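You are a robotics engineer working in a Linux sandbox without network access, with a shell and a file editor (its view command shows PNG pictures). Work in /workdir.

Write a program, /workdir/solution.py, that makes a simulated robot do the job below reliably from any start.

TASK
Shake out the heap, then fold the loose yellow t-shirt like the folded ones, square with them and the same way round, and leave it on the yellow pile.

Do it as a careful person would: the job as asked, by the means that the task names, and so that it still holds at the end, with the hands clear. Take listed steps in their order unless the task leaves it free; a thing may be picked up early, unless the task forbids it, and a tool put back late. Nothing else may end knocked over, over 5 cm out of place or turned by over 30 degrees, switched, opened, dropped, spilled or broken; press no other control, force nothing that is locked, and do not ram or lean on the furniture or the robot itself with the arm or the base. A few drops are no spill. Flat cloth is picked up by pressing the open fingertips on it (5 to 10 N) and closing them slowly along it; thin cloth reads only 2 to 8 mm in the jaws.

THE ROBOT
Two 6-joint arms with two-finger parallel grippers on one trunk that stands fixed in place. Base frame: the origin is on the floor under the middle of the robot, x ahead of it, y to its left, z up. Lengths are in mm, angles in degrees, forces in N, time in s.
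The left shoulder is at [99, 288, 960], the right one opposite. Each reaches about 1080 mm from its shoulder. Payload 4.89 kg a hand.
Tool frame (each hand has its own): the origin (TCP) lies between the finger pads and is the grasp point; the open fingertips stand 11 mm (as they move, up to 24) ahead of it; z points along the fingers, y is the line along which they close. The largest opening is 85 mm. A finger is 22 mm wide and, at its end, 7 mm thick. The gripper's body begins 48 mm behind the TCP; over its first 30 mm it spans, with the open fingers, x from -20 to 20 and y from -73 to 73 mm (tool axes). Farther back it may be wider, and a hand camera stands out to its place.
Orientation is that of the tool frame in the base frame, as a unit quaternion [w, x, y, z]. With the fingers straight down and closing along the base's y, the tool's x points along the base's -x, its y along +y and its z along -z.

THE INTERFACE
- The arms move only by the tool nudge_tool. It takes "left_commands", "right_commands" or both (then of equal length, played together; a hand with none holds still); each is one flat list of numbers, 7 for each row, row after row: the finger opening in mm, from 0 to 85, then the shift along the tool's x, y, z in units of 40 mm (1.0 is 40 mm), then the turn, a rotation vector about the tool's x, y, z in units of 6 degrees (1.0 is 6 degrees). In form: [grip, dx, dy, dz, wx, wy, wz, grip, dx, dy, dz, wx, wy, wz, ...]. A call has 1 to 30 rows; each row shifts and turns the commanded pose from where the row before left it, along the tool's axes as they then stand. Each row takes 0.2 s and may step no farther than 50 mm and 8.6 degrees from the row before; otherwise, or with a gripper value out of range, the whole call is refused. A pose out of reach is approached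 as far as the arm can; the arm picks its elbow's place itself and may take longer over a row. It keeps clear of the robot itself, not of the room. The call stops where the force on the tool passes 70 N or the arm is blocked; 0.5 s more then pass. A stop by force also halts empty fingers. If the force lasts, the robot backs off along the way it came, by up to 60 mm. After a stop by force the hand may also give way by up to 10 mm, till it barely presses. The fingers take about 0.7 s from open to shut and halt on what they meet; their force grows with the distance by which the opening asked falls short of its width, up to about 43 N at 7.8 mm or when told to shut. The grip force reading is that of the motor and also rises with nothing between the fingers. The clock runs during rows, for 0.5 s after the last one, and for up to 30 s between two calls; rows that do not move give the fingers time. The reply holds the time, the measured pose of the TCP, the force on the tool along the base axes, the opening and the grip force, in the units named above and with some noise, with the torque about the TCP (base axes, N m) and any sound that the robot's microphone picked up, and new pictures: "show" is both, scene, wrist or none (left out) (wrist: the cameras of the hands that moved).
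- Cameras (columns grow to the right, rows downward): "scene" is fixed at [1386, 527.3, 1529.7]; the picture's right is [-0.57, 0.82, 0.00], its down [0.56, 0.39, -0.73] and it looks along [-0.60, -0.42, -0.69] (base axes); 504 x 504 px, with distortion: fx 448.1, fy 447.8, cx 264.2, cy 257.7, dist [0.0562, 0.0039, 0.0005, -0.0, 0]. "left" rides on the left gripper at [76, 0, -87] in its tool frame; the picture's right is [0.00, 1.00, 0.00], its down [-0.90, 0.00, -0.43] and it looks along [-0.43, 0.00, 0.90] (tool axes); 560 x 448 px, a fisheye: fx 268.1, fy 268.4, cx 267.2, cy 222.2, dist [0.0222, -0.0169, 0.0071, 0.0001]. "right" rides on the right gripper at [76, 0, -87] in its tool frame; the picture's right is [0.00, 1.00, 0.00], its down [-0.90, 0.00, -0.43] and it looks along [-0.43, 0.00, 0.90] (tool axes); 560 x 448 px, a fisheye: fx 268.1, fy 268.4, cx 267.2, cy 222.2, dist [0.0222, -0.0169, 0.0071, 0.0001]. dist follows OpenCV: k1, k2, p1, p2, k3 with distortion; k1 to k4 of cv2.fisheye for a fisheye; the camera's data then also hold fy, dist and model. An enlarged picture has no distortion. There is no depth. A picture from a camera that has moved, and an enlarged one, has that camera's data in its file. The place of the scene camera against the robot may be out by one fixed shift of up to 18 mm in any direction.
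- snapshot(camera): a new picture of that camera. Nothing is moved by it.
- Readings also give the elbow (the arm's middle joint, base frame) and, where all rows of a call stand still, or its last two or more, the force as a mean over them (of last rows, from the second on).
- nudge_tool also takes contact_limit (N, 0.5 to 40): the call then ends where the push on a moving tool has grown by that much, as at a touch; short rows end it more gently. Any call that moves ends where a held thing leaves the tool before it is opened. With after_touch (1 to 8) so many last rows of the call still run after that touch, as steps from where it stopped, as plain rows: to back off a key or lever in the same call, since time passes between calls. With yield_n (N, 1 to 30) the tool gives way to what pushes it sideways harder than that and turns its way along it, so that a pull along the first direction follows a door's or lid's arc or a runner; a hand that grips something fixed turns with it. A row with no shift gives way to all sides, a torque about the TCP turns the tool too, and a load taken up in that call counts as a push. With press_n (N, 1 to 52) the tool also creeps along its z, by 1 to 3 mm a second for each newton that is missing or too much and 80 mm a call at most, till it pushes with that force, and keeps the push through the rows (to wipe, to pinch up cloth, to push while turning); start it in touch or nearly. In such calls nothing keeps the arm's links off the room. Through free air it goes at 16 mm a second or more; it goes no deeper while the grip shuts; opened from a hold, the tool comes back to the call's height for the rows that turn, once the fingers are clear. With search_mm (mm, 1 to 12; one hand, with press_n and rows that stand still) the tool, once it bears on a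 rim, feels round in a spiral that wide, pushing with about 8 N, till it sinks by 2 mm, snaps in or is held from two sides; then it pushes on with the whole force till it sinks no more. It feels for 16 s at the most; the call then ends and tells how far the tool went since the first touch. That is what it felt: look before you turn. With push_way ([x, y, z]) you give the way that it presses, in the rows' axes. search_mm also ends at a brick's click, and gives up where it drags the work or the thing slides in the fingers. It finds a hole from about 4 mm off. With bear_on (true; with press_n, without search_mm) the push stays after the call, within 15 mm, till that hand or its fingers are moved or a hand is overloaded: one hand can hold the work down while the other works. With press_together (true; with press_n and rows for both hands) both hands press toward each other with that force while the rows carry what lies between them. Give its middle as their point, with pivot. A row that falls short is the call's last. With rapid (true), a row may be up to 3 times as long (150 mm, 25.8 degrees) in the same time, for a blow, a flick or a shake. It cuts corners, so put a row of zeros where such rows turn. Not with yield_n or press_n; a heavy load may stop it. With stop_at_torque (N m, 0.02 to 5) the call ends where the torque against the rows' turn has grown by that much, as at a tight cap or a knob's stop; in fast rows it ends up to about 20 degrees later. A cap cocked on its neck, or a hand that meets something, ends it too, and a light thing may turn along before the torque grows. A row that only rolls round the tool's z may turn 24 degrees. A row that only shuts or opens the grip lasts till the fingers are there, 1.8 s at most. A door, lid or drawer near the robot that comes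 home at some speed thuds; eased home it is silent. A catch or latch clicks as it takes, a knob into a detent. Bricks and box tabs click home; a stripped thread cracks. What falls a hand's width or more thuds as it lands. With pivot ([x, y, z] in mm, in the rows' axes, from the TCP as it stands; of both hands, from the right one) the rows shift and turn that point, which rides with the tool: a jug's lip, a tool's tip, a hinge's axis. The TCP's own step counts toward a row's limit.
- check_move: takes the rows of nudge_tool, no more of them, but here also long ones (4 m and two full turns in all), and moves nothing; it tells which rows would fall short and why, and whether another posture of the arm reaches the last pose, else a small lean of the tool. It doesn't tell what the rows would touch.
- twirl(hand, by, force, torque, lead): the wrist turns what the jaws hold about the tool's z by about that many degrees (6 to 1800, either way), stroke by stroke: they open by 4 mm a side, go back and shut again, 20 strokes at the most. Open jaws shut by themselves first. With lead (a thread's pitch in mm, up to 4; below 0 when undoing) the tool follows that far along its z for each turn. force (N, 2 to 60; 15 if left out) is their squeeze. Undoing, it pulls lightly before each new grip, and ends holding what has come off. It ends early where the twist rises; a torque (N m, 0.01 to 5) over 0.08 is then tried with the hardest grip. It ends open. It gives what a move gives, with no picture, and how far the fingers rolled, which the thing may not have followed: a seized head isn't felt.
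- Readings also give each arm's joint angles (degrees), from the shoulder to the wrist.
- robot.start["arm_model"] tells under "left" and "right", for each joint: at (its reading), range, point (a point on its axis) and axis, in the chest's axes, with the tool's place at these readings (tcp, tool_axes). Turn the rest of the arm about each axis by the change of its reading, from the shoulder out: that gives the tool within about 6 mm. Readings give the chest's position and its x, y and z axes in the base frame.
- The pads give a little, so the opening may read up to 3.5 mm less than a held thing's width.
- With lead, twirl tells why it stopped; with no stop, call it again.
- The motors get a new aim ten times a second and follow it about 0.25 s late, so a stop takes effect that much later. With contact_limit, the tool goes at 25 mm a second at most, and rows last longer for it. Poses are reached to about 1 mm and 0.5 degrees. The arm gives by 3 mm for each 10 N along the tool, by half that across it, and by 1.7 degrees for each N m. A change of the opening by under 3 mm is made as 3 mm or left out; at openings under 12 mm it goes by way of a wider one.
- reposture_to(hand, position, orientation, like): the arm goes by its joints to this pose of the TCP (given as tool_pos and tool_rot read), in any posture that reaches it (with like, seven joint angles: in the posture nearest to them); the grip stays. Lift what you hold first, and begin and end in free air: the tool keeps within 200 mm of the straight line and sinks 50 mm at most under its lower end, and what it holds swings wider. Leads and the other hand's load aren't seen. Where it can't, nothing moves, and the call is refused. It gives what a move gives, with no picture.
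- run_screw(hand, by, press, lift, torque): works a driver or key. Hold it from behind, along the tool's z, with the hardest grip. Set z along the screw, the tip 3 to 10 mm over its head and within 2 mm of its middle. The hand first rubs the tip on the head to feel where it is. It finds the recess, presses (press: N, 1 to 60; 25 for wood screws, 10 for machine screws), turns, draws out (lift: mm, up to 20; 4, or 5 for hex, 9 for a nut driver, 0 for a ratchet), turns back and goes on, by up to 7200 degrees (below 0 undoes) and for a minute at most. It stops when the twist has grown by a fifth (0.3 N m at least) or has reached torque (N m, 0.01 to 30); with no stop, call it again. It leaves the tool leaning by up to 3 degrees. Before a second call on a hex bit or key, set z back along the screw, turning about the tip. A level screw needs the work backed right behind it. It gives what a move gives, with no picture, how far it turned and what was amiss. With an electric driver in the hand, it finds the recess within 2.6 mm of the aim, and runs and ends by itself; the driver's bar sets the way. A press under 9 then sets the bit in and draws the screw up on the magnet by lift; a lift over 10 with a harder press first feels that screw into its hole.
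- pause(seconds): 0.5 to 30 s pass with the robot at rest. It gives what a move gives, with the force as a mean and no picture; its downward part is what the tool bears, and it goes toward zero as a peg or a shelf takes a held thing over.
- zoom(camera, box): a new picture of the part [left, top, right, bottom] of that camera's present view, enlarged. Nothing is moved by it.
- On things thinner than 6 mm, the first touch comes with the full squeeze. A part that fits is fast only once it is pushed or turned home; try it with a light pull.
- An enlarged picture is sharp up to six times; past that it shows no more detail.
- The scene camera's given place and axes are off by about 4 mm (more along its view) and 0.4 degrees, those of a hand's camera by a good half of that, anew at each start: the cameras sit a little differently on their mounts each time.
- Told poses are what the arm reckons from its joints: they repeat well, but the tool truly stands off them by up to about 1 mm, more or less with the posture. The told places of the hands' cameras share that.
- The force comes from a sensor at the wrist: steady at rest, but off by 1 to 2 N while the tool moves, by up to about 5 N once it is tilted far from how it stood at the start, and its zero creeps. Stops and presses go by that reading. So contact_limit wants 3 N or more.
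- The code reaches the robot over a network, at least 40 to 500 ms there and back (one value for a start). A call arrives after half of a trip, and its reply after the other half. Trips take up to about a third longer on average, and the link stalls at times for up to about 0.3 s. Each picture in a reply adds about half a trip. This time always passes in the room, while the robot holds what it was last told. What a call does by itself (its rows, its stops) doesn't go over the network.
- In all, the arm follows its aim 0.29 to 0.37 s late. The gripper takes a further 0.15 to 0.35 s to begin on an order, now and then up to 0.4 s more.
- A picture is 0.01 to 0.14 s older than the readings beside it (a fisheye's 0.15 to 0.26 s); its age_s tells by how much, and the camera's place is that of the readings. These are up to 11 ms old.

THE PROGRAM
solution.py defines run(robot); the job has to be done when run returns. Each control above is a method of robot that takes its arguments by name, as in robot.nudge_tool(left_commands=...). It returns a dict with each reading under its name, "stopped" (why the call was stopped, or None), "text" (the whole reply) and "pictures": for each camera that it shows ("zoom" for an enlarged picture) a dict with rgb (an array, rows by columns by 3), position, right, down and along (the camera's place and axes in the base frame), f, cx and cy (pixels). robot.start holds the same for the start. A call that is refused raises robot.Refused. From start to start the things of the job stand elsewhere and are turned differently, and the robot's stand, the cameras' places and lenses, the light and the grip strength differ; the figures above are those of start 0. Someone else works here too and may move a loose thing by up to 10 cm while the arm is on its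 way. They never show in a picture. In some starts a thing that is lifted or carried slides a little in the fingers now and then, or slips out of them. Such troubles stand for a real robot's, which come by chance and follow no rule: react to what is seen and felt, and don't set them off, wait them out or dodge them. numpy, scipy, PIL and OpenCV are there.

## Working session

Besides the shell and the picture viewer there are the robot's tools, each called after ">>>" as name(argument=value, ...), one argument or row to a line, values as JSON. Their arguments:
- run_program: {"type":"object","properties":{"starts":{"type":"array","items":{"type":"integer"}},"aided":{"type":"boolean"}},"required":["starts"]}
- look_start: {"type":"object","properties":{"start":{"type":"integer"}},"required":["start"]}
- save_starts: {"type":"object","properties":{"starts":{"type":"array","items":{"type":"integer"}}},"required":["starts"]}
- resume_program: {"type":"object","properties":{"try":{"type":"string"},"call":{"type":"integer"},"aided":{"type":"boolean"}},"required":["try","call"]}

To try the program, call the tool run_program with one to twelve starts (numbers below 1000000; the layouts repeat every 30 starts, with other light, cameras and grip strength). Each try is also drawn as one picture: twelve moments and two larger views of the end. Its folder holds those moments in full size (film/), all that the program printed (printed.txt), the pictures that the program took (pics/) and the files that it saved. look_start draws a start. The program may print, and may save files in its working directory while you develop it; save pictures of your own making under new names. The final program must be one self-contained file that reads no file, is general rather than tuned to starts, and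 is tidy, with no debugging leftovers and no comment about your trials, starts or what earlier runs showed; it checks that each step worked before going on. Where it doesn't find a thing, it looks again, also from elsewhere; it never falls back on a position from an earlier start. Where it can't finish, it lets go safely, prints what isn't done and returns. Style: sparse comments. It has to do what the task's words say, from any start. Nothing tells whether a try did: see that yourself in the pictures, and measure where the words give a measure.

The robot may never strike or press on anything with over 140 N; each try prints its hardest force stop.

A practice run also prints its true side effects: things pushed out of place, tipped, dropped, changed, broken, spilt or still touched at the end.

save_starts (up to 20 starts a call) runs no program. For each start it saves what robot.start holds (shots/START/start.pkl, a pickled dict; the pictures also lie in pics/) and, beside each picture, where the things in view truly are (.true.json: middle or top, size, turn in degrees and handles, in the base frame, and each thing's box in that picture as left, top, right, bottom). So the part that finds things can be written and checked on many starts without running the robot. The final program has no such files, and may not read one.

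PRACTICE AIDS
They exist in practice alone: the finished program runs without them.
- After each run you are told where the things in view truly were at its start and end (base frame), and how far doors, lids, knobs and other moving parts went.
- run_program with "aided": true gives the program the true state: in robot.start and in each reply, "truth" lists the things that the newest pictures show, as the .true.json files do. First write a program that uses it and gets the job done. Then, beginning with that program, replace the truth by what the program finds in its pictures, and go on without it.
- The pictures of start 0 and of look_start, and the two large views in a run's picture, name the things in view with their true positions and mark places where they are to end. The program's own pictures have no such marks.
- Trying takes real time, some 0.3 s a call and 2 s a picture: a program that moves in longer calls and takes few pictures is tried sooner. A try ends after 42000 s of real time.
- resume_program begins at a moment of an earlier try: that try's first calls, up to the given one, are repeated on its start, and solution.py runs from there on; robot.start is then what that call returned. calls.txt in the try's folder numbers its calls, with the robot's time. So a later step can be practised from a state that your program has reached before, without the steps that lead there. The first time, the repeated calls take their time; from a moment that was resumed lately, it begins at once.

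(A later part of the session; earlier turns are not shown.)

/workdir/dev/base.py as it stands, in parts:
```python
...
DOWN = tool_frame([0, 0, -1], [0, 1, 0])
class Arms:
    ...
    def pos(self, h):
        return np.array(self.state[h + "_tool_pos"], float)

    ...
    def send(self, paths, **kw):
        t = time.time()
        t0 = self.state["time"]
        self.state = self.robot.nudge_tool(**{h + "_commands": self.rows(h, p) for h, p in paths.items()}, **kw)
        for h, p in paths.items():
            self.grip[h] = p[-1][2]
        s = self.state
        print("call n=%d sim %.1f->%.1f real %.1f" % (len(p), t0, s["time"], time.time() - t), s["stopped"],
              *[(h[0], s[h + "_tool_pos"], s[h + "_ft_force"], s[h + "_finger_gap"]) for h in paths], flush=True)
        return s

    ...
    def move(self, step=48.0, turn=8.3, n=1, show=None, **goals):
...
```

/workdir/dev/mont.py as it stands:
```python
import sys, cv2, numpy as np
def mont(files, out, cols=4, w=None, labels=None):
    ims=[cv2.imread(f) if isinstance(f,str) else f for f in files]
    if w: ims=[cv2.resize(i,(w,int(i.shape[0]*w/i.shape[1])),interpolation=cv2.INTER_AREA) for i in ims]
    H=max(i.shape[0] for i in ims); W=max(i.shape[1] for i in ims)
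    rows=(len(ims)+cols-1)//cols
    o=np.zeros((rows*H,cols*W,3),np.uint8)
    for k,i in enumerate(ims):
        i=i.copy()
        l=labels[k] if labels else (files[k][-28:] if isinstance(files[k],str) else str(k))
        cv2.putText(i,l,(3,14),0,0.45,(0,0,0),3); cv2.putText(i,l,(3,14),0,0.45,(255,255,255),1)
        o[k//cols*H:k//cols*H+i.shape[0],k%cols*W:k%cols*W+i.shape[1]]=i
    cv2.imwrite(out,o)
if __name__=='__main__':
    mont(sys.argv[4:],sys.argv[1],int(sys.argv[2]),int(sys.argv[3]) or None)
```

>>> run_program(
  starts=[0,2,3,4,5,6,7,8,9,10,12,14],
  aided=true,
)

```text
start 0: the program ran to its end; ended at 19 s after 5 calls; force stops 0; side effects: club tee is still touched; picture: runs/004_start0/film.png
truly, at the start (base frame, mm): yellow pile top [856.0, -89.0, 808.0], turned -108.0 degrees; yellow t-shirt middle [796.0, 349.0, 772.0], its own corners (two of the hem, then the upper outer ends) [[711.0, 334.0, 742.0], [788.0, 353.0, 741.0], [844.0, 251.0, 741.0], [739.0, 423.0, 741.0]], the middle of its top edge [886.0, 322.0, 742.0], 20% lying open; folded yellow t-shirt middle [816.0, -196.0, 777.0], turned -107.0 degrees; folded yellow t-shirt middle [825.0, -195.0, 756.0], turned -109.0 degrees
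truly, at the end (base frame, mm): yellow pile top [856.0, -89.0, 808.0], turned -108.0 degrees; yellow t-shirt middle [797.0, 353.0, 774.0], its own corners (two of the hem, then the upper outer ends) [[710.0, 334.0, 742.0], [786.0, 356.0, 742.0], [843.0, 251.0, 741.0], [739.0, 423.0, 741.0]], the middle of its top edge [886.0, 321.0, 742.0], 20% lying open; folded yellow t-shirt middle [816.0, -196.0, 777.0], turned -107.0 degrees; folded yellow t-shirt middle [825.0, -195.0, 756.0], turned -109.0 degrees; shirt board middle [822.0, -193.0, 743.0], turned -108.0 degrees
wall 6504.787644147873
/workdir/runs/004_start0 2
call n=6 sim 0.0->2.1 real 9.8 None ('l', [739.7, 259.0, 1230.8], [-0.3, 0.5, -0.9], 85.1) ('r', [769.7, -240.1, 1079.5], [-0.4, -0.1, 0.3], 85.1)
call n=8 sim 2.1->6.4 real 6.8 None ('l', [796.0, 349.5, 870.1], [-0.1, 0.5, 0.6], 50.4)
call n=8 sim 6.4->19.1 real 487.6 None ('l', [795.7, 349.2, 854.1], [-0.1, 0.2, -0.6], 5.9)
wall 7015.591592073441

start 2: the program ran to its end; ended at 11 s after 5 calls; force stops 0; side effects: club tee is still touched; picture: runs/004_start2/film.png
truly, at the start (base frame, mm): yellow pile top [826.0, -170.0, 808.0], turned -104.0 degrees; yellow t-shirt middle [794.0, 331.0, 772.0], its own corners (two of the hem, then the upper outer ends) [[879.0, 346.0, 742.0], [802.0, 327.0, 741.0], [746.0, 429.0, 741.0], [851.0, 257.0, 741.0]], the middle of its top edge [704.0, 358.0, 742.0], 21% lying open; folded yellow t-shirt middle [793.0, -280.0, 777.0], turned -103.0 degrees; folded yellow t-shirt middle [803.0, -280.0, 756.0], turned -106.0 degrees; shirt board middle [799.0, -276.0, 743.0], turned -104.0 degrees
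truly, at the end (base frame, mm): yellow pile top [826.0, -170.0, 808.0], turned -104.0 degrees; yellow t-shirt middle [792.0, 328.0, 775.0], its own corners (two of the hem, then the upper outer ends) [[879.0, 346.0, 742.0], [804.0, 325.0, 742.0], [746.0, 429.0, 741.0], [851.0, 257.0, 741.0]], the middle of its top edge [704.0, 359.0, 742.0], 20% lying open; folded yellow t-shirt middle [793.0, -280.0, 777.0], turned -103.0 degrees; folded yellow t-shirt middle [803.0, -280.0, 756.0], turned -106.0 degrees; shirt board middle [799.0, -276.0, 743.0], turned -104.0 degrees
wall 6462.338849544525
/workdir/runs/004_start2 2
call n=6 sim 0.0->2.7 real 9.2 None ('l', [739.8, 260.2, 1229.5], [0.7, 0.3, 0.0], 85.3) ('r', [769.9, -239.4, 1080.0], [-0.7, -0.9, -0.3], 85.3)
call n=8 sim 2.7->6.4 real 7.0 None ('l', [795.2, 331.4, 871.0], [0.2, 0.7, -0.2], 50.4)
call n=8 sim 6.4->11.3 real 202.1 None ('l', [795.3, 331.6, 855.6], [0.8, 0.2, -0.9], 5.7)
wall 6684.807892560959

start 3: the program ran to its end; ended at 17 s after 5 calls; force stops 0; side effects: club tee is still touched; picture: runs/004_start3/film.png
truly, at the start (base frame, mm): yellow pile top [822.0, -82.0, 808.0], turned -99.0 degrees; yellow t-shirt middle [792.0, 354.0, 772.0], its own corners (two of the hem, then the upper outer ends) [[802.0, 397.0, 741.0], [821.0, 348.0, 742.0], [804.0, 241.0, 741.0], [738.0, 392.0, 741.0]], the middle of its top edge [790.0, 319.0, 783.0], 20% lying open
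truly, at the end (base frame, mm): yellow pile top [822.0, -82.0, 808.0], turned -99.0 degrees; yellow t-shirt middle [793.0, 358.0, 782.0], its own corners (two of the hem, then the upper outer ends) [[802.0, 397.0, 741.0], [821.0, 348.0, 742.0], [808.0, 262.0, 741.0], [737.0, 393.0, 741.0]], the middle of its top edge [799.0, 329.0, 804.0], 19% lying open; folded yellow t-shirt middle [799.0, -194.0, 777.0], turned -98.0 degrees; folded yellow t-shirt middle [809.0, -198.0, 756.0], turned -100.0 degrees; shirt board middle [805.0, -190.0, 743.0], turned -99.0 degrees
wall 6504.227849721909
/workdir/runs/004_start3 2
call n=8 sim 0.0->2.3 real 9.7 None ('l', [740.2, 259.5, 1230.2], [0.0, -0.3, 0.3], 85.1) ('r', [770.3, -239.9, 1079.9], [0.3, 0.4, 0.2], 85.1)
call n=8 sim 2.3->4.9 real 6.8 None ('l', [791.6, 353.7, 869.8], [-0.1, 0.1, 0.7], 50.5)
call n=8 sim 4.9->17.2 real 465.5 None ('l', [790.7, 354.3, 854.7], [-0.1, -0.1, -0.2], 5.9)
wall 6990.208034515381

start 4: the program ran to its end; ended at 20 s after 5 calls; force stops 0; side effects: club tee is still touched; picture: runs/004_start4/film.png
truly, at the start (base frame, mm): yellow pile top [743.0, -160.0, 808.0], turned -83.0 degrees; yellow t-shirt middle [796.0, 349.0, 772.0], its own corners (two of the hem, then the upper outer ends) [[711.0, 334.0, 742.0], [788.0, 353.0, 741.0], [844.0, 251.0, 741.0], [739.0, 423.0, 741.0]], the middle of its top edge [886.0, 322.0, 742.0], 20% lying open; folded yellow t-shirt middle [752.0, -274.0, 777.0], turned -82.0 degrees
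truly, at the end (base frame, mm): yellow pile top [743.0, -160.0, 808.0], turned -83.0 degrees; yellow t-shirt middle [798.0, 352.0, 775.0], its own corners (two of the hem, then the upper outer ends) [[711.0, 335.0, 742.0], [786.0, 354.0, 742.0], [843.0, 251.0, 741.0], [739.0, 423.0, 741.0]], the middle of its top edge [887.0, 321.0, 742.0], 20% lying open; folded yellow t-shirt middle [752.0, -274.0, 777.0], turned -82.0 degrees; folded yellow t-shirt middle [764.0, -264.0, 756.0], turned -84.0 degrees; shirt board middle [757.0, -269.0, 743.0], turned -83.0 degrees
wall 6463.790569067001
/workdir/runs/004_start4 2
call n=7 sim 0.0->3.1 real 12.1 None ('l', [738.8, 260.8, 1230.1], [-0.2, 0.0, 0.2], 85.2) ('r', [769.7, -240.1, 1080.0], [0.0, -0.2, -0.2], 85.2)
call n=8 sim 3.1->7.6 real 7.9 None ('l', [795.7, 348.5, 870.2], [0.1, 0.1, 0.3], 50.4)
call n=8 sim 7.6->20.1 real 499.7 None ('l', [796.3, 348.5, 854.8], [0.2, -0.3, 0.1], 6.9)
wall 6988.69863986969

start 5: the program ran to its end; ended at 20 s after 5 calls; force stops 0; side effects: club tee is still touched; picture: runs/004_start5/film.png
truly, at the start (base frame, mm): yellow pile top [818.0, -157.0, 808.0], turned -109.0 degrees; yellow t-shirt middle [794.0, 331.0, 772.0], its own corners (two of the hem, then the upper outer ends) [[879.0, 346.0, 742.0], [802.0, 327.0, 741.0], [746.0, 429.0, 741.0], [851.0, 257.0, 741.0]], the middle of its top edge [704.0, 358.0, 742.0], 21% lying open; folded yellow t-shirt middle [776.0, -264.0, 777.0], turned -108.0 degrees; folded yellow t-shirt middle [785.0, -263.0, 756.0], turned -110.0 degrees
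truly, at the end (base frame, mm): yellow pile top [818.0, -157.0, 808.0], turned -109.0 degrees; yellow t-shirt middle [794.0, 328.0, 774.0], its own corners (two of the hem, then the upper outer ends) [[880.0, 346.0, 742.0], [804.0, 326.0, 742.0], [748.0, 429.0, 741.0], [851.0, 257.0, 741.0]], the middle of its top edge [704.0, 359.0, 742.0], 20% lying open; folded yellow t-shirt middle [776.0, -264.0, 777.0], turned -108.0 degrees; folded yellow t-shirt middle [785.0, -263.0, 756.0], turned -110.0 degrees; shirt board middle [782.0, -261.0, 743.0], turned -109.0 degrees
wall 6500.565365552902
/workdir/runs/004_start5 2
call n=6 sim 0.0->2.8 real 9.8 None ('l', [739.7, 260.8, 1230.4], [0.3, 0.1, -0.4], 85.2) ('r', [769.2, -239.4, 1081.1], [-0.1, -0.1, 0.3], 85.2)
call n=8 sim 2.8->7.0 real 28.2 None ('l', [794.3, 330.2, 869.9], [-0.6, 0.0, 0.0], 50.5)
call n=8 sim 7.0->19.6 real 468.2 None ('l', [794.3, 330.1, 854.6], [0.1, 0.1, -0.4], 6.0)
wall 7012.09326505661

start 6: the program ran to its end; ended at 16 s after 5 calls; force stops 0; side effects: club tee is still touched; picture: runs/004_start6/film.png
truly, at the start (base frame, mm): yellow pile top [800.0, -196.0, 808.0], turned -75.0 degrees; yellow t-shirt middle [798.0, 326.0, 772.0], its own corners (two of the hem, then the upper outer ends) [[788.0, 283.0, 741.0], [769.0, 332.0, 742.0], [786.0, 439.0, 741.0], [852.0, 288.0, 741.0]], the middle of its top edge [800.0, 361.0, 783.0], 19% lying open; folded yellow t-shirt middle [825.0, -308.0, 777.0], turned -74.0 degrees
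truly, at the end (base frame, mm): yellow pile top [800.0, -196.0, 808.0], turned -75.0 degrees; yellow t-shirt middle [796.0, 323.0, 781.0], its own corners (two of the hem, then the upper outer ends) [[788.0, 283.0, 741.0], [769.0, 332.0, 742.0], [781.0, 422.0, 741.0], [853.0, 288.0, 741.0]], the middle of its top edge [790.0, 354.0, 801.0], 18% lying open; folded yellow t-shirt middle [825.0, -308.0, 777.0], turned -74.0 degrees; folded yellow t-shirt middle [834.0, -297.0, 756.0], turned -76.0 degrees; shirt board middle [828.0, -302.0, 743.0], turned -75.0 degrees
wall 6461.067566156387
/workdir/runs/004_start6 2
call n=6 sim 0.0->2.8 real 10.1 None ('l', [739.9, 261.1, 1230.2], [-0.2, 0.1, -0.2], 85.2) ('r', [769.4, -238.8, 1081.0], [-0.2, -0.8, -0.5], 85.2)
call n=8 sim 2.8->6.7 real 6.9 None ('l', [797.2, 325.7, 869.8], [-0.3, 0.5, 1.1], 50.4)
call n=8 sim 6.7->15.5 real 313.5 None ('l', [796.8, 325.5, 855.2], [0.4, -0.4, 0.3], 4.8)
wall 6795.997965335846

start 7: the program ran to its end; ended at 18 s after 5 calls; force stops 0; side effects: club tee is still touched; picture: runs/004_start7/film.png
truly, at the start (base frame, mm): yellow pile top [777.0, -160.0, 808.0], turned -64.0 degrees; yellow t-shirt middle [794.0, 331.0, 772.0], its own corners (two of the hem, then the upper outer ends) [[879.0, 346.0, 742.0], [802.0, 327.0, 741.0], [746.0, 429.0, 741.0], [851.0, 257.0, 741.0]], the middle of its top edge [704.0, 358.0, 742.0], 21% lying open; folded yellow t-shirt middle [822.0, -266.0, 777.0], turned -63.0 degrees; folded yellow t-shirt middle [829.0, -261.0, 756.0], turned -65.0 degrees; shirt board middle [825.0, -259.0, 743.0], turned -64.0 degrees
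truly, at the end (base frame, mm): yellow pile top [777.0, -160.0, 808.0], turned -64.0 degrees; yellow t-shirt middle [793.0, 328.0, 775.0], its own corners (two of the hem, then the upper outer ends) [[880.0, 346.0, 742.0], [804.0, 324.0, 742.0], [747.0, 429.0, 741.0], [851.0, 257.0, 741.0]], the middle of its top edge [704.0, 359.0, 742.0], 20% lying open; folded yellow t-shirt middle [822.0, -266.0, 777.0], turned -63.0 degrees; folded yellow t-shirt middle [829.0, -261.0, 756.0], turned -65.0 degrees; shirt board middle [825.0, -259.0, 743.0], turned -64.0 degrees
wall 6461.431233882904
/workdir/runs/004_start7 2
call n=5 sim 0.0->2.6 real 9.2 None ('l', [739.9, 260.2, 1230.1], [0.1, 0.3, 0.3], 85.3) ('r', [770.0, -239.2, 1081.1], [0.1, -0.1, 0.3], 85.3)
call n=8 sim 2.6->5.2 real 4.9 None ('l', [794.4, 331.1, 870.0], [0.3, 0.1, -0.1], 50.5)
call n=8 sim 5.2->17.6 real 508.4 None ('l', [794.2, 330.7, 854.5], [0.0, 0.2, -1.1], 5.9)
wall 6987.391212463379

start 8: the program ran to its end; ended at 12 s after 5 calls; force stops 0; side effects: club tee is still touched; picture: runs/004_start8/film.png
truly, at the start (base frame, mm): yellow pile top [745.0, -111.0, 808.0], turned -58.0 degrees; yellow t-shirt middle [794.0, 331.0, 772.0], its own corners (two of the hem, then the upper outer ends) [[879.0, 346.0, 742.0], [802.0, 327.0, 741.0], [746.0, 429.0, 741.0], [851.0, 257.0, 741.0]], the middle of its top edge [704.0, 359.0, 742.0], 21% lying open; folded yellow t-shirt middle [801.0, -211.0, 777.0], turned -57.0 degrees; folded yellow t-shirt middle [806.0, -206.0, 756.0], turned -60.0 degrees; shirt board middle [803.0, -204.0, 743.0], turned -58.0 degrees
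truly, at the end (base frame, mm): yellow pile top [745.0, -111.0, 808.0], turned -58.0 degrees; yellow t-shirt middle [794.0, 328.0, 774.0], its own corners (two of the hem, then the upper outer ends) [[880.0, 346.0, 742.0], [804.0, 326.0, 742.0], [748.0, 429.0, 741.0], [851.0, 257.0, 741.0]], the middle of its top edge [704.0, 359.0, 742.0], 20% lying open; folded yellow t-shirt middle [801.0, -211.0, 777.0], turned -57.0 degrees; folded yellow t-shirt middle [806.0, -206.0, 756.0], turned -60.0 degrees; shirt board middle [803.0, -204.0, 743.0], turned -58.0 degrees
wall 6462.447516679764
/workdir/runs/004_start8 2
call n=6 sim 0.0->3.0 real 9.8 None ('l', [739.2, 260.5, 1230.7], [-0.2, 0.3, 0.8], 85.1) ('r', [769.4, -239.6, 1080.3], [0.0, 0.4, -0.1], 85.1)
call n=8 sim 3.0->7.4 real 7.5 None ('l', [794.7, 330.1, 869.8], [-0.1, 0.1, 1.0], 50.4)
call n=8 sim 7.4->12.4 real 216.4 None ('l', [794.4, 330.0, 854.7], [-0.1, 0.2, 0.2], 5.5)
wall 6701.57134270668

start 9: the program ran to its end; ended at 15 s after 5 calls; force stops 0; side effects: club tee is still touched; picture: runs/004_start9/film.png
truly, at the start (base frame, mm): yellow pile top [814.0, -112.0, 808.0], turned -83.0 degrees; yellow t-shirt middle [792.0, 354.0, 772.0], its own corners (two of the hem, then the upper outer ends) [[802.0, 397.0, 741.0], [821.0, 348.0, 742.0], [804.0, 241.0, 741.0], [738.0, 392.0, 741.0]], the middle of its top edge [790.0, 319.0, 783.0], 20% lying open
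truly, at the end (base frame, mm): yellow pile top [814.0, -112.0, 808.0], turned -83.0 degrees; yellow t-shirt middle [796.0, 357.0, 778.0], its own corners (two of the hem, then the upper outer ends) [[802.0, 397.0, 741.0], [821.0, 348.0, 742.0], [810.0, 260.0, 741.0], [737.0, 392.0, 741.0]], the middle of its top edge [806.0, 327.0, 801.0], 19% lying open; folded yellow t-shirt middle [823.0, -226.0, 777.0], turned -82.0 degrees; folded yellow t-shirt middle [834.0, -216.0, 756.0], turned -84.0 degrees; shirt board middle [827.0, -221.0, 743.0], turned -83.0 degrees
wall 6498.330538511276
/workdir/runs/004_start9 2
call n=6 sim 0.0->2.8 real 10.0 None ('l', [739.5, 261.3, 1229.8], [-0.3, 0.1, 0.0], 85.1) ('r', [770.0, -240.0, 1081.1], [0.0, 0.1, -0.5], 85.1)
call n=8 sim 2.8->6.2 real 8.3 None ('l', [792.8, 352.6, 870.2], [-0.3, 0.2, 0.0], 50.4)
call n=8 sim 6.2->15.4 real 335.8 None ('l', [793.1, 352.7, 854.8], [-0.2, -0.3, -0.5], 5.9)
wall 6856.453478336334

start 10: the program ran to its end; ended at 14 s after 5 calls; force stops 0; side effects: club tee is still touched; picture: runs/004_start10/film.png
truly, at the start (base frame, mm): yellow pile top [865.0, -150.0, 808.0], turned -112.0 degrees; yellow t-shirt middle [794.0, 331.0, 772.0], its own corners (two of the hem, then the upper outer ends) [[879.0, 346.0, 742.0], [802.0, 327.0, 741.0], [746.0, 429.0, 741.0], [851.0, 257.0, 741.0]], the middle of its top edge [704.0, 358.0, 742.0], 21% lying open; folded yellow t-shirt middle [818.0, -254.0, 777.0], turned -110.0 degrees; folded yellow t-shirt middle [827.0, -251.0, 756.0], turned -113.0 degrees
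truly, at the end (base frame, mm): yellow pile top [865.0, -150.0, 808.0], turned -112.0 degrees; yellow t-shirt middle [792.0, 328.0, 775.0], its own corners (two of the hem, then the upper outer ends) [[880.0, 345.0, 742.0], [805.0, 327.0, 742.0], [747.0, 429.0, 741.0], [851.0, 257.0, 741.0]], the middle of its top edge [704.0, 359.0, 742.0], 20% lying open; folded yellow t-shirt middle [818.0, -254.0, 777.0], turned -110.0 degrees; folded yellow t-shirt middle [827.0, -251.0, 756.0], turned -113.0 degrees; shirt board middle [825.0, -252.0, 743.0], turned -112.0 degrees
wall 6460.255458831787
/workdir/runs/004_start10 2
call n=6 sim 0.0->2.0 real 7.0 None ('l', [739.8, 259.8, 1230.4], [0.0, 0.3, 0.5], 85.3) ('r', [770.3, -240.8, 1080.5], [-0.2, 0.3, 0.0], 85.3)
call n=8 sim 2.0->5.2 real 5.5 None ('l', [794.9, 331.3, 869.3], [0.1, 0.0, 0.6], 50.4)
call n=8 sim 5.2->14.2 real 364.6 None ('l', [795.2, 331.1, 854.1], [0.0, 0.7, 0.0], 6.0)
wall 6841.92919421196

start 12: the program ran to its end; ended at 16 s after 5 calls; force stops 0; side effects: club tee is still touched; picture: runs/004_start12/film.png
truly, at the start (base frame, mm): yellow pile top [769.0, -183.0, 808.0], turned -73.0 degrees; yellow t-shirt middle [792.0, 354.0, 772.0], its own corners (two of the hem, then the upper outer ends) [[802.0, 397.0, 741.0], [821.0, 348.0, 742.0], [804.0, 241.0, 741.0], [738.0, 392.0, 741.0]], the middle of its top edge [790.0, 319.0, 783.0], 20% lying open
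truly, at the end (base frame, mm): yellow pile top [769.0, -183.0, 808.0], turned -73.0 degrees; yellow t-shirt middle [793.0, 357.0, 779.0], its own corners (two of the hem, then the upper outer ends) [[802.0, 397.0, 741.0], [821.0, 348.0, 742.0], [809.0, 253.0, 741.0], [737.0, 392.0, 741.0]], the middle of its top edge [800.0, 324.0, 796.0], 19% lying open; folded yellow t-shirt middle [798.0, -294.0, 777.0], turned -72.0 degrees; folded yellow t-shirt middle [807.0, -283.0, 756.0], turned -74.0 degrees; shirt board middle [801.0, -288.0, 743.0], turned -73.0 degrees
wall 6500.75004029274
/workdir/runs/004_start12 2
call n=6 sim 0.0->2.8 real 10.0 None ('l', [740.0, 259.5, 1229.7], [0.2, -0.3, 0.4], 85.3) ('r', [769.0, -238.8, 1080.6], [-0.2, 0.3, -0.4], 85.3)
call n=8 sim 2.8->6.7 real 7.5 None ('l', [792.0, 353.5, 870.5], [0.4, 0.1, 0.3], 50.4)
call n=8 sim 6.7->15.6 real 343.3 None ('l', [792.3, 353.8, 854.5], [0.1, 0.1, -0.6], 4.7)
wall 6868.043754339218

start 14: the program ran to its end; ended at 19 s after 5 calls; force stops 0; side effects: club tee is still touched; picture: runs/004_start14/film.png
truly, at the start (base frame, mm): yellow pile top [789.0, -183.0, 808.0], turned -93.0 degrees; yellow t-shirt middle [792.0, 354.0, 772.0], its own corners (two of the hem, then the upper outer ends) [[802.0, 397.0, 741.0], [821.0, 348.0, 742.0], [804.0, 241.0, 741.0], [738.0, 392.0, 741.0]], the middle of its top edge [790.0, 319.0, 783.0], 20% lying open; folded yellow t-shirt middle [779.0, -298.0, 777.0], turned -92.0 degrees; folded yellow t-shirt middle [789.0, -296.0, 756.0], turned -94.0 degrees; shirt board middle [784.0, -293.0, 743.0], turned -93.0 degrees
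truly, at the end (base frame, mm): yellow pile top [789.0, -183.0, 808.0], turned -93.0 degrees; yellow t-shirt middle [794.0, 357.0, 778.0], its own corners (two of the hem, then the upper outer ends) [[802.0, 397.0, 741.0], [821.0, 348.0, 742.0], [806.0, 256.0, 741.0], [738.0, 392.0, 741.0]], the middle of its top edge [807.0, 314.0, 799.0], 18% lying open; folded yellow t-shirt middle [779.0, -298.0, 777.0], turned -92.0 degrees; folded yellow t-shirt middle [789.0, -296.0, 756.0], turned -94.0 degrees; shirt board middle [784.0, -293.0, 743.0], turned -93.0 degrees
wall 6495.955424308777
/workdir/runs/004_start14 2
call n=6 sim 0.0->2.7 real 10.0 None ('l', [739.6, 261.2, 1230.4], [0.1, -0.3, 0.1], 85.2) ('r', [770.0, -239.2, 1080.1], [-0.9, -0.6, 0.7], 85.2)
call n=8 sim 2.7->6.4 real 8.2 None ('l', [791.8, 352.4, 870.1], [-0.2, -0.2, -0.2], 50.5)
call n=8 sim 6.4->18.7 real 458.1 None ('l', [792.1, 352.5, 853.9], [-0.1, 0.0, -0.5], 6.5)
wall 6976.750358104706
```

```bash
cd /workdir; for d in runs/*; do [ -f $d/printed.txt ] && echo $d && cut -c1-150 $d/printed.txt | grep -E "^(wall|call|/)"; done | tail -90
```

```text
runs/003_start1
call n=6 sim 0.0->2.9 real 9.8 None ('l', [793.6, 331.3, 950.6], [-0.2, -0.3, 0.1], 85.1) ('r', [718.7, -212.6, 960.6], [0.0, -0.1, 0.2], 85.1)
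call n=6 sim 2.9->7.1 real 35.1 None ('l', [794.9, 330.5, 799.5], [0.1, 0.4, 0.8], 85.1) ('r', [499.9, -201.0, 1099.4], [-0.3, 0.1, -0.2], 85.1)
call n=1 sim 7.1->11.8 real 123.8 None ('l', [794.6, 330.4, 799.4], [-0.2, -0.1, 1.1], 9.9)
call n=13 sim 11.8->14.8 real 86.0 None ('l', [795.2, 332.7, 1240.3], [0.4, 0.1, -0.1], 9.9)
call n=13 sim 14.8->18.5 real 98.5 None ('r', [650.1, -150.4, 1099.5], [3.6, 2.5, 1.4], 85.1)
runs/004_start0
wall 6504.787644147873
/workdir/runs/004_start0 2
call n=6 sim 0.0->2.1 real 9.8 None ('l', [739.7, 259.0, 1230.8], [-0.3, 0.5, -0.9], 85.1) ('r', [769.7, -240.1, 1079.5], [-0.4, -0.1, 0.3], 85.1)
call n=8 sim 2.1->6.4 real 6.8 None ('l', [796.0, 349.5, 870.1], [-0.1, 0.5, 0.6], 50.4)
call n=8 sim 6.4->19.1 real 487.6 None ('l', [795.7, 349.2, 854.1], [-0.1, 0.2, -0.6], 5.9)
wall 7015.591592073441
runs/004_start10
wall 6460.255458831787
/workdir/runs/004_start10 2
call n=6 sim 0.0->2.0 real 7.0 None ('l', [739.8, 259.8, 1230.4], [0.0, 0.3, 0.5], 85.3) ('r', [770.3, -240.8, 1080.5], [-0.2, 0.3, 0.0], 85.3)
call n=8 sim 2.0->5.2 real 5.5 None ('l', [794.9, 331.3, 869.3], [0.1, 0.0, 0.6], 50.4)
call n=8 sim 5.2->14.2 real 364.6 None ('l', [795.2, 331.1, 854.1], [0.0, 0.7, 0.0], 6.0)
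wall 6841.92919421196
runs/004_start12
wall 6500.75004029274
/workdir/runs/004_start12 2
call n=6 sim 0.0->2.8 real 10.0 None ('l', [740.0, 259.5, 1229.7], [0.2, -0.3, 0.4], 85.3) ('r', [769.0, -238.8, 1080.6], [-0.2, 0.3, -0.4], 85.3)
call n=8 sim 2.8->6.7 real 7.5 None ('l', [792.0, 353.5, 870.5], [0.4, 0.1, 0.3], 50.4)
call n=8 sim 6.7->15.6 real 343.3 None ('l', [792.3, 353.8, 854.5], [0.1, 0.1, -0.6], 4.7)
wall 6868.043754339218
runs/004_start14
wall 6495.955424308777
/workdir/runs/004_start14 2
call n=6 sim 0.0->2.7 real 10.0 None ('l', [739.6, 261.2, 1230.4], [0.1, -0.3, 0.1], 85.2) ('r', [770.0, -239.2, 1080.1], [-0.9, -0.6, 0.7], 85.2)
call n=8 sim 2.7->6.4 real 8.2 None ('l', [791.8, 352.4, 870.1], [-0.2, -0.2, -0.2], 50.5)
call n=8 sim 6.4->18.7 real 458.1 None ('l', [792.1, 352.5, 853.9], [-0.1, 0.0, -0.5], 6.5)
wall 6976.750358104706
runs/004_start2
wall 6462.338849544525
/workdir/runs/004_start2 2
call n=6 sim 0.0->2.7 real 9.2 None ('l', [739.8, 260.2, 1229.5], [0.7, 0.3, 0.0], 85.3) ('r', [769.9, -239.4, 1080.0], [-0.7, -0.9, -0.3], 85.3)
call n=8 sim 2.7->6.4 real 7.0 None ('l', [795.2, 331.4, 871.0], [0.2, 0.7, -0.2], 50.4)
call n=8 sim 6.4->11.3 real 202.1 None ('l', [795.3, 331.6, 855.6], [0.8, 0.2, -0.9], 5.7)
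wall 6684.807892560959
runs/004_start3
wall 6504.227849721909
/workdir/runs/004_start3 2
call n=8 sim 0.0->2.3 real 9.7 None ('l', [740.2, 259.5, 1230.2], [0.0, -0.3, 0.3], 85.1) ('r', [770.3, -239.9, 1079.9], [0.3, 0.4, 0.2], 85.1)
call n=8 sim 2.3->4.9 real 6.8 None ('l', [791.6, 353.7, 869.8], [-0.1, 0.1, 0.7], 50.5)
call n=8 sim 4.9->17.2 real 465.5 None ('l', [790.7, 354.3, 854.7], [-0.1, -0.1, -0.2], 5.9)
wall 6990.208034515381
runs/004_start4
wall 6463.790569067001
/workdir/runs/004_start4 2
call n=7 sim 0.0->3.1 real 12.1 None ('l', [738.8, 260.8, 1230.1], [-0.2, 0.0, 0.2], 85.2) ('r', [769.7, -240.1, 1080.0], [0.0, -0.2, -0.2], 85.2)
call n=8 sim 3.1->7.6 real 7.9 None ('l', [795.7, 348.5, 870.2], [0.1, 0.1, 0.3], 50.4)
call n=8 sim 7.6->20.1 real 499.7 None ('l', [796.3, 348.5, 854.8], [0.2, -0.3, 0.1], 6.9)
wall 6988.69863986969
runs/004_start5
wall 6500.565365552902
/workdir/runs/004_start5 2
call n=6 sim 0.0->2.8 real 9.8 None ('l', [739.7, 260.8, 1230.4], [0.3, 0.1, -0.4], 85.2) ('r', [769.2, -239.4, 1081.1], [-0.1, -0.1, 0.3], 85.2)
call n=8 sim 2.8->7.0 real 28.2 None ('l', [794.3, 330.2, 869.9], [-0.6, 0.0, 0.0], 50.5)
call n=8 sim 7.0->19.6 real 468.2 None ('l', [794.3, 330.1, 854.6], [0.1, 0.1, -0.4], 6.0)
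wall 7012.09326505661
runs/004_start6
wall 6461.067566156387
/workdir/runs/004_start6 2
call n=6 sim 0.0->2.8 real 10.1 None ('l', [739.9, 261.1, 1230.2], [-0.2, 0.1, -0.2], 85.2) ('r', [769.4, -238.8, 1081.0], [-0.2, -0.8, -0.5], 85.2)
call n=8 sim 2.8->6.7 real 6.9 None ('l', [797.2, 325.7, 869.8], [-0.3, 0.5, 1.1], 50.4)
call n=8 sim 6.7->15.5 real 313.5 None ('l', [796.8, 325.5, 855.2], [0.4, -0.4, 0.3], 4.8)
wall 6795.997965335846
runs/004_start7
wall 6461.431233882904
/workdir/runs/004_start7 2
call n=5 sim 0.0->2.6 real 9.2 None ('l', [739.9, 260.2, 1230.1], [0.1, 0.3, 0.3], 85.3) ('r', [770.0, -239.2, 1081.1], [0.1, -0.1, 0.3], 85.3)
call n=8 sim 2.6->5.2 real 4.9 None ('l', [794.4, 331.1, 870.0], [0.3, 0.1, -0.1], 50.5)
call n=8 sim 5.2->17.6 real 508.4 None ('l', [794.2, 330.7, 854.5], [0.0, 0.2, -1.1], 5.9)
wall 6987.391212463379
runs/004_start8
wall 6462.447516679764
/workdir/runs/004_start8 2
call n=6 sim 0.0->3.0 real 9.8 None ('l', [739.2, 260.5, 1230.7], [-0.2, 0.3, 0.8], 85.1) ('r', [769.4, -239.6, 1080.3], [0.0, 0.4, -0.1], 85.1)
call n=8 sim 3.0->7.4 real 7.5 None ('l', [794.7, 330.1, 869.8], [-0.1, 0.1, 1.0], 50.4)
call n=8 sim 7.4->12.4 real 216.4 None ('l', [794.4, 330.0, 854.7], [-0.1, 0.2, 0.2], 5.5)
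wall 6701.57134270668
runs/004_start9
wall 6498.330538511276
/workdir/runs/004_start9 2
call n=6 sim 0.0->2.8 real 10.0 None ('l', [739.5, 261.3, 1229.8], [-0.3, 0.1, 0.0], 85.1) ('r', [770.0, -240.0, 1081.1], [0.0, 0.1, -0.5], 85.1)
call n=8 sim 2.8->6.2 real 8.3 None ('l', [792.8, 352.6, 870.2], [-0.3, 0.2, 0.0], 50.4)
call n=8 sim 6.2->15.4 real 335.8 None ('l', [793.1, 352.7, 854.8], [-0.2, -0.3, -0.5], 5.9)
wall 6856.453478336334
```

```bash
cd /workdir && sed -i 's/print("call n/log("call n/; s/, flush=True)/)/' dev/base.py && cat >> dev/base.py <<'E'


def log(*a):
    with open("log.txt", "a") as f:
        print(*a, file=f)
E
cat > dev/exp.py <<'E'

def run(robot):
    print("wall", time.time() % 10000)
    A = Arms(robot)
    P = {"left": np.array([700, 130, 790.]), "right": np.array([650, -30, 790.])}
    A.move(left=(P["left"], DOWN), right=([650, -150, 1000], DOWN), step=140, turn=25, rapid=True)
    for g in (85, 60, 40, 20, 0):
        A.move(left=([700, 100, 772], DOWN, g), n=2)
        A.move(left=([700, 100, 742], DOWN, g), contact_limit=4)
        log("touch", g)
        A.move(left=(None, None, g), n=3, press_n=7)
    A.move(left=([700, 100, 772], DOWN, 40), n=2)
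    A.move(left=(None, None, 40), n=1, press_n=7)
    A.move(left=(None, None, 0), n=1, press_n=7)
    A.move(left=([700, 100, 772], DOWN, 40), n=2)
    p = A.pos("left")
    A.send({"left": [(p, DOWN, g) for g in (40, 30, 20, 10, 0)]}, press_n=7)
    log(A.state["text"])
    A.move(left=([700, 150, 800], DOWN, 40), right=([640, -20, 900], DOWN, 40), n=2)
    A.move(left=([700, 150, 770], DOWN, 40), right=([640, -20, 774], DOWN, 40), n=2)
    A.move(left=(None, None, 40), right=(None, None, 40), n=2, press_n=7)
    A.move(left=(None, None, 0), right=(None, None, 0), n=1, press_n=7)
    A.move(left=([700, 150, 900], DOWN, 40), right=([640, -20, 900], DOWN, 40), n=2)
    for d in (150, 130, 110, 90):
        A.move(left=([640, -20 + d, 900], DOWN, 0), right=([640, -20, 900], DOWN, 0))
        log(d, A.state["text"][:200] if A.state["stopped"] else "")
    A.move(left=([700, 400, 1200], DOWN, 40), right=([640, -200, 1200], DOWN, 40), step=140, turn=25, rapid=True)
    A.move(left=([500, 400, 1000], DOWN, 40), right=([640, -200, 900], DOWN, 40), step=100, turn=25, rapid=True)
    print("wall", time.time() % 10000)
E
cat dev/base.py dev/exp.py > solution.py
```

```text
(no output)
```

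>>> run_program(
  starts=[2],
)

```text
start 2: the program ran to its end; ended at 48 s after 32 calls; force stops 0; side effects: none; picture: runs/005_start2/film.png
truly, at the start (base frame, mm): yellow pile top [826.0, -170.0, 808.0], turned -104.0 degrees; yellow t-shirt middle [794.0, 331.0, 772.0], its own corners (two of the hem, then the upper outer ends) [[879.0, 346.0, 742.0], [802.0, 327.0, 741.0], [746.0, 429.0, 741.0], [851.0, 257.0, 741.0]], the middle of its top edge [704.0, 358.0, 742.0], 21% lying open; folded yellow t-shirt middle [793.0, -280.0, 777.0], turned -103.0 degrees; folded yellow t-shirt middle [803.0, -280.0, 756.0], turned -106.0 degrees; shirt board middle [799.0, -276.0, 743.0], turned -104.0 degrees
truly, at the end (base frame, mm): yellow pile top [826.0, -170.0, 808.0], turned -104.0 degrees; yellow t-shirt middle [794.0, 331.0, 772.0], its own corners (two of the hem, then the upper outer ends) [[879.0, 346.0, 742.0], [802.0, 327.0, 741.0], [746.0, 429.0, 741.0], [851.0, 257.0, 741.0]], the middle of its top edge [704.0, 358.0, 742.0], 21% lying open; folded yellow t-shirt middle [793.0, -280.0, 777.0], turned -103.0 degrees; folded yellow t-shirt middle [803.0, -280.0, 756.0], turned -106.0 degrees; shirt board middle [799.0, -276.0, 743.0], turned -104.0 degrees
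wall 7356.396813154221
wall 7462.466574668884
```

>>> run_program(
  starts=[4],
)

```text
start 4: the program ran to its end; ended at 53 s after 32 calls; force stops 0; side effects: none; picture: runs/006_start4/film.png
truly, at the start (base frame, mm): yellow pile top [743.0, -160.0, 808.0], turned -83.0 degrees; yellow t-shirt middle [796.0, 349.0, 772.0], its own corners (two of the hem, then the upper outer ends) [[711.0, 334.0, 742.0], [788.0, 353.0, 741.0], [844.0, 251.0, 741.0], [739.0, 423.0, 741.0]], the middle of its top edge [886.0, 322.0, 742.0], 20% lying open; folded yellow t-shirt middle [752.0, -274.0, 777.0], turned -82.0 degrees
truly, at the end (base frame, mm): yellow pile top [743.0, -160.0, 808.0], turned -83.0 degrees; yellow t-shirt middle [796.0, 349.0, 772.0], its own corners (two of the hem, then the upper outer ends) [[711.0, 334.0, 742.0], [788.0, 353.0, 741.0], [844.0, 251.0, 741.0], [739.0, 423.0, 741.0]], the middle of its top edge [886.0, 322.0, 742.0], 20% lying open; folded yellow t-shirt middle [752.0, -274.0, 777.0], turned -82.0 degrees; folded yellow t-shirt middle [764.0, -264.0, 756.0], turned -84.0 degrees; shirt board middle [757.0, -269.0, 743.0], turned -83.0 degrees
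wall 7510.196106433868
wall 7619.549452781677
```

```bash
cd /workdir; ls runs; cat runs/*_start2/log.txt
```

```text
002_start1
003_start1
004_start0
004_start10
004_start12
004_start14
004_start2
004_start3
004_start4
004_start5
004_start6
004_start7
004_start8
004_start9
005_start2
006_start4
call n=3 sim 0.0->2.1 real 3.5 None ('l', [700.4, 130.0, 789.8], [0.5, 0.4, 0.0], 85.3) ('r', [649.8, -148.1, 1000.1], [-0.9, -1.1, -0.3], 85.3)
call n=2 sim 2.1->3.2 real 1.9 None ('l', [699.2, 100.2, 771.4], [0.4, -0.1, 0.1], 85.3)
call n=1 sim 3.2->5.1 real 3.6 stopped in row 1 (left hand): the force on the tool changed by as much as was asked; the commanded pose now lies on the row's line, as far along as the tool got ('l', [700.4, 99.9, 750.2], [0.5, 0.1, 1.0], 85.3)
touch 85
call n=3 sim 5.1->6.5 real 4.4 None ('l', [700.4, 99.9, 750.2], [-1.4, 0.4, 7.1], 85.7)
call n=2 sim 6.5->8.1 real 3.7 None ('l', [699.7, 100.5, 768.7], [0.1, -0.2, -0.4], 60.5)
call n=1 sim 8.1->9.6 real 3.9 stopped in row 1 (left hand): the force on the tool changed by as much as was asked; the commanded pose now lies on the row's line, as far along as the tool got ('l', [700.1, 100.4, 758.3], [0.2, 0.4, 0.4], 60.5)
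touch 60
call n=3 sim 9.6->10.9 real 2.6 None ('l', [700.1, 100.2, 758.1], [-2.2, 0.4, 8.6], 60.9)
call n=2 sim 10.9->12.5 real 3.5 None ('l', [700.2, 100.2, 768.5], [0.5, -0.2, -0.4], 39.7)
call n=1 sim 12.5->13.9 real 2.7 stopped in row 1 (left hand): the force on the tool changed by as much as was asked; the commanded pose now lies on the row's line, as far along as the tool got ('l', [700.2, 100.4, 761.9], [0.1, -0.1, 0.5], 39.9)
touch 40
call n=3 sim 13.9->15.1 real 2.5 None ('l', [700.3, 100.2, 761.9], [-1.4, 0.9, 8.2], 39.9)
call n=2 sim 15.1->16.8 real 3.0 None ('l', [699.3, 99.6, 768.1], [0.4, -0.4, -0.5], 19.9)
call n=1 sim 16.8->18.0 real 2.8 stopped in row 1 (left hand): the force on the tool changed by as much as was asked; the commanded pose now lies on the row's line, as far along as the tool got ('l', [699.2, 99.7, 763.6], [0.5, 0.0, 0.5], 19.9)
touch 20
call n=3 sim 18.0->19.2 real 3.0 None ('l', [699.3, 99.7, 763.6], [-1.8, 1.4, 8.6], 19.9)
call n=2 sim 19.2->20.9 real 4.1 None ('l', [700.1, 100.0, 768.6], [0.5, 0.1, -0.2], 0.0)
call n=1 sim 20.9->22.1 real 2.9 stopped in row 1 (left hand): the force on the tool changed by as much as was asked; the commanded pose now lies on the row's line, as far along as the tool got ('l', [700.1, 100.0, 763.1], [-0.4, 0.1, 1.3], 0.0)
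touch 0
call n=3 sim 22.1->23.4 real 3.6 None ('l', [700.1, 99.9, 763.1], [-2.3, 1.2, 8.7], 0.0)
call n=2 sim 23.4->25.1 real 3.0 None ('l', [700.0, 100.3, 768.4], [0.2, 0.3, -0.5], 39.9)
call n=1 sim 25.1->26.0 real 1.6 None ('l', [700.1, 100.2, 765.3], [0.5, -0.3, 0.4], 39.9)
call n=1 sim 26.0->27.4 real 2.8 None ('l', [700.4, 100.3, 763.5], [0.4, -0.3, 2.1], 0.0)
call n=2 sim 27.4->29.1 real 4.3 None ('l', [699.9, 100.4, 771.7], [0.2, -0.1, -0.3], 39.9)
call n=5 sim 29.1->32.2 real 7.6 None ('l', [699.6, 100.3, 763.4], [-1.6, 1.0, 7.1], 0.0)
time: 32.2
left_tool_pos: [699.6, 100.3, 763.4]
left_tool_rot: [-0.001, -0.001, 1.0, 0.0]
left_ft_force: [-1.6, 1.0, 7.1]
left_mean force: [-0.53, 0.25, 2.87]
left_moment: [-0.03, 0.07, 0.01]
left_finger_gap: 0.0
left_grip_force: 31.0
left_joint angles: [15.8, 45.5, 0.0, 84.6, 129.9, 90.0, 15.8]
left_elbow: [349.9, 330.8, 1258.0]
right_tool_pos: [649.6, -148.3, 1000.3]
right_tool_rot: [0.0, 0.0, 1.0, 0.0]
right_ft_force: [-1.1, -1.5, -0.3]
right_mean force: [-1.11, -1.46, -0.12]
right_moment: [0.22, -0.15, 0.0]
right_finger_gap: 85.3
right_grip_force: 0.1
right_joint angles: [12.8, 22.0, 0.0, 84.5, 106.6, 90.0, 12.8]
right_elbow: [214.1, -378.1, 1354.0]
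left joints allow a turn about the tool's z of: [190.0, -160.0]
chest position: [-0.3, -0.1, 960.0]
chest axes: [[1.0, 0.0, 0.0002], [0.0, 1.0, 0.0], [-0.0002, 0.0, 1.0]]
call n=4 sim 32.2->35.1 real 5.4 None ('l', [699.9, 149.5, 796.6], [0.8, -0.3, -0.2], 39.9) ('r', [640.8, -21.9, 898.7], [-0.4, -0.5, -0.2], 39.7)
call n=3 sim 35.1->36.4 real 2.8 None ('l', [700.3, 149.5, 770.3], [0.1, 0.1, 0.6], 39.9) ('r', [639.9, -20.0, 774.6], [-0.4, -0.3, -0.1], 39.7)
call n=2 sim 36.4->37.5 real 2.0 None ('l', [700.5, 149.5, 765.3], [0.2, -0.4, 0.2], 39.9) ('r', [640.1, -19.8, 768.7], [-0.2, -0.9, 0.2], 39.7)
call n=1 sim 37.5->38.8 real 2.7 None ('l', [700.5, 149.5, 765.2], [0.5, 0.0, -0.4], 0.0) ('r', [640.1, -19.8, 768.5], [-0.2, -0.9, 0.2], 0.0)
call n=3 sim 38.8->40.6 real 3.6 None ('l', [698.6, 150.4, 899.5], [0.7, -0.3, -0.3], 39.9) ('r', [639.5, -19.6, 899.4], [-0.5, -0.8, -0.3], 39.9)
call n=2 sim 40.6->42.3 real 3.9 None ('l', [640.7, 130.1, 899.7], [0.7, 0.1, -0.3], 0.0) ('r', [640.1, -20.4, 900.6], [-0.1, -0.9, -0.4], 0.0)
150 
call n=1 sim 42.3->43.2 real 2.2 None ('l', [638.9, 109.7, 900.9], [0.5, 0.0, 0.2], 0.0) ('r', [639.9, -20.0, 899.7], [0.1, -1.0, -0.8], 0.0)
130 
call n=1 sim 43.2->44.0 real 3.2 None ('l', [641.3, 95.4, 899.3], [-0.2, 15.5, 0.4], 0.0) ('r', [640.9, -25.0, 899.1], [0.3, -16.4, -1.9], 0.0)
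110 
call n=1 sim 44.0->44.9 real 3.0 None ('l', [641.9, 86.0, 899.7], [-2.4, 46.4, 2.4], 0.0) ('r', [642.1, -29.2, 899.7], [2.5, -47.2, -3.2], 0.0)
90 
call n=4 sim 44.9->46.4 real 3.1 None ('l', [698.1, 363.9, 1222.3], [0.3, -0.2, -0.5], 39.9) ('r', [638.4, -164.9, 1211.0], [-0.1, -1.1, -1.0], 39.9)
call n=4 sim 46.4->48.1 real 3.3 None ('l', [499.1, 401.2, 1001.8], [0.1, -0.5, -0.2], 39.9) ('r', [639.7, -201.8, 900.9], [-0.2, -1.6, -0.8], 39.9)
```

```bash
cd /workdir; ls runs/004_start0/pics; python3 dev/mont.py view/m1.png 6 270 $(for s in 0 2 3 4 5 6 7 8 9 10 12 14; do ls runs/004_start$s/pics/*zoom.png; done)
```

```text
000_left.json
000_left.png
000_right.json
000_right.png
000_scene.json
000_scene.png
001_left.json
001_left.png
001_right.json
001_right.png
002_zoom.json
002_zoom.png
003_zoom.json
003_zoom.png
```

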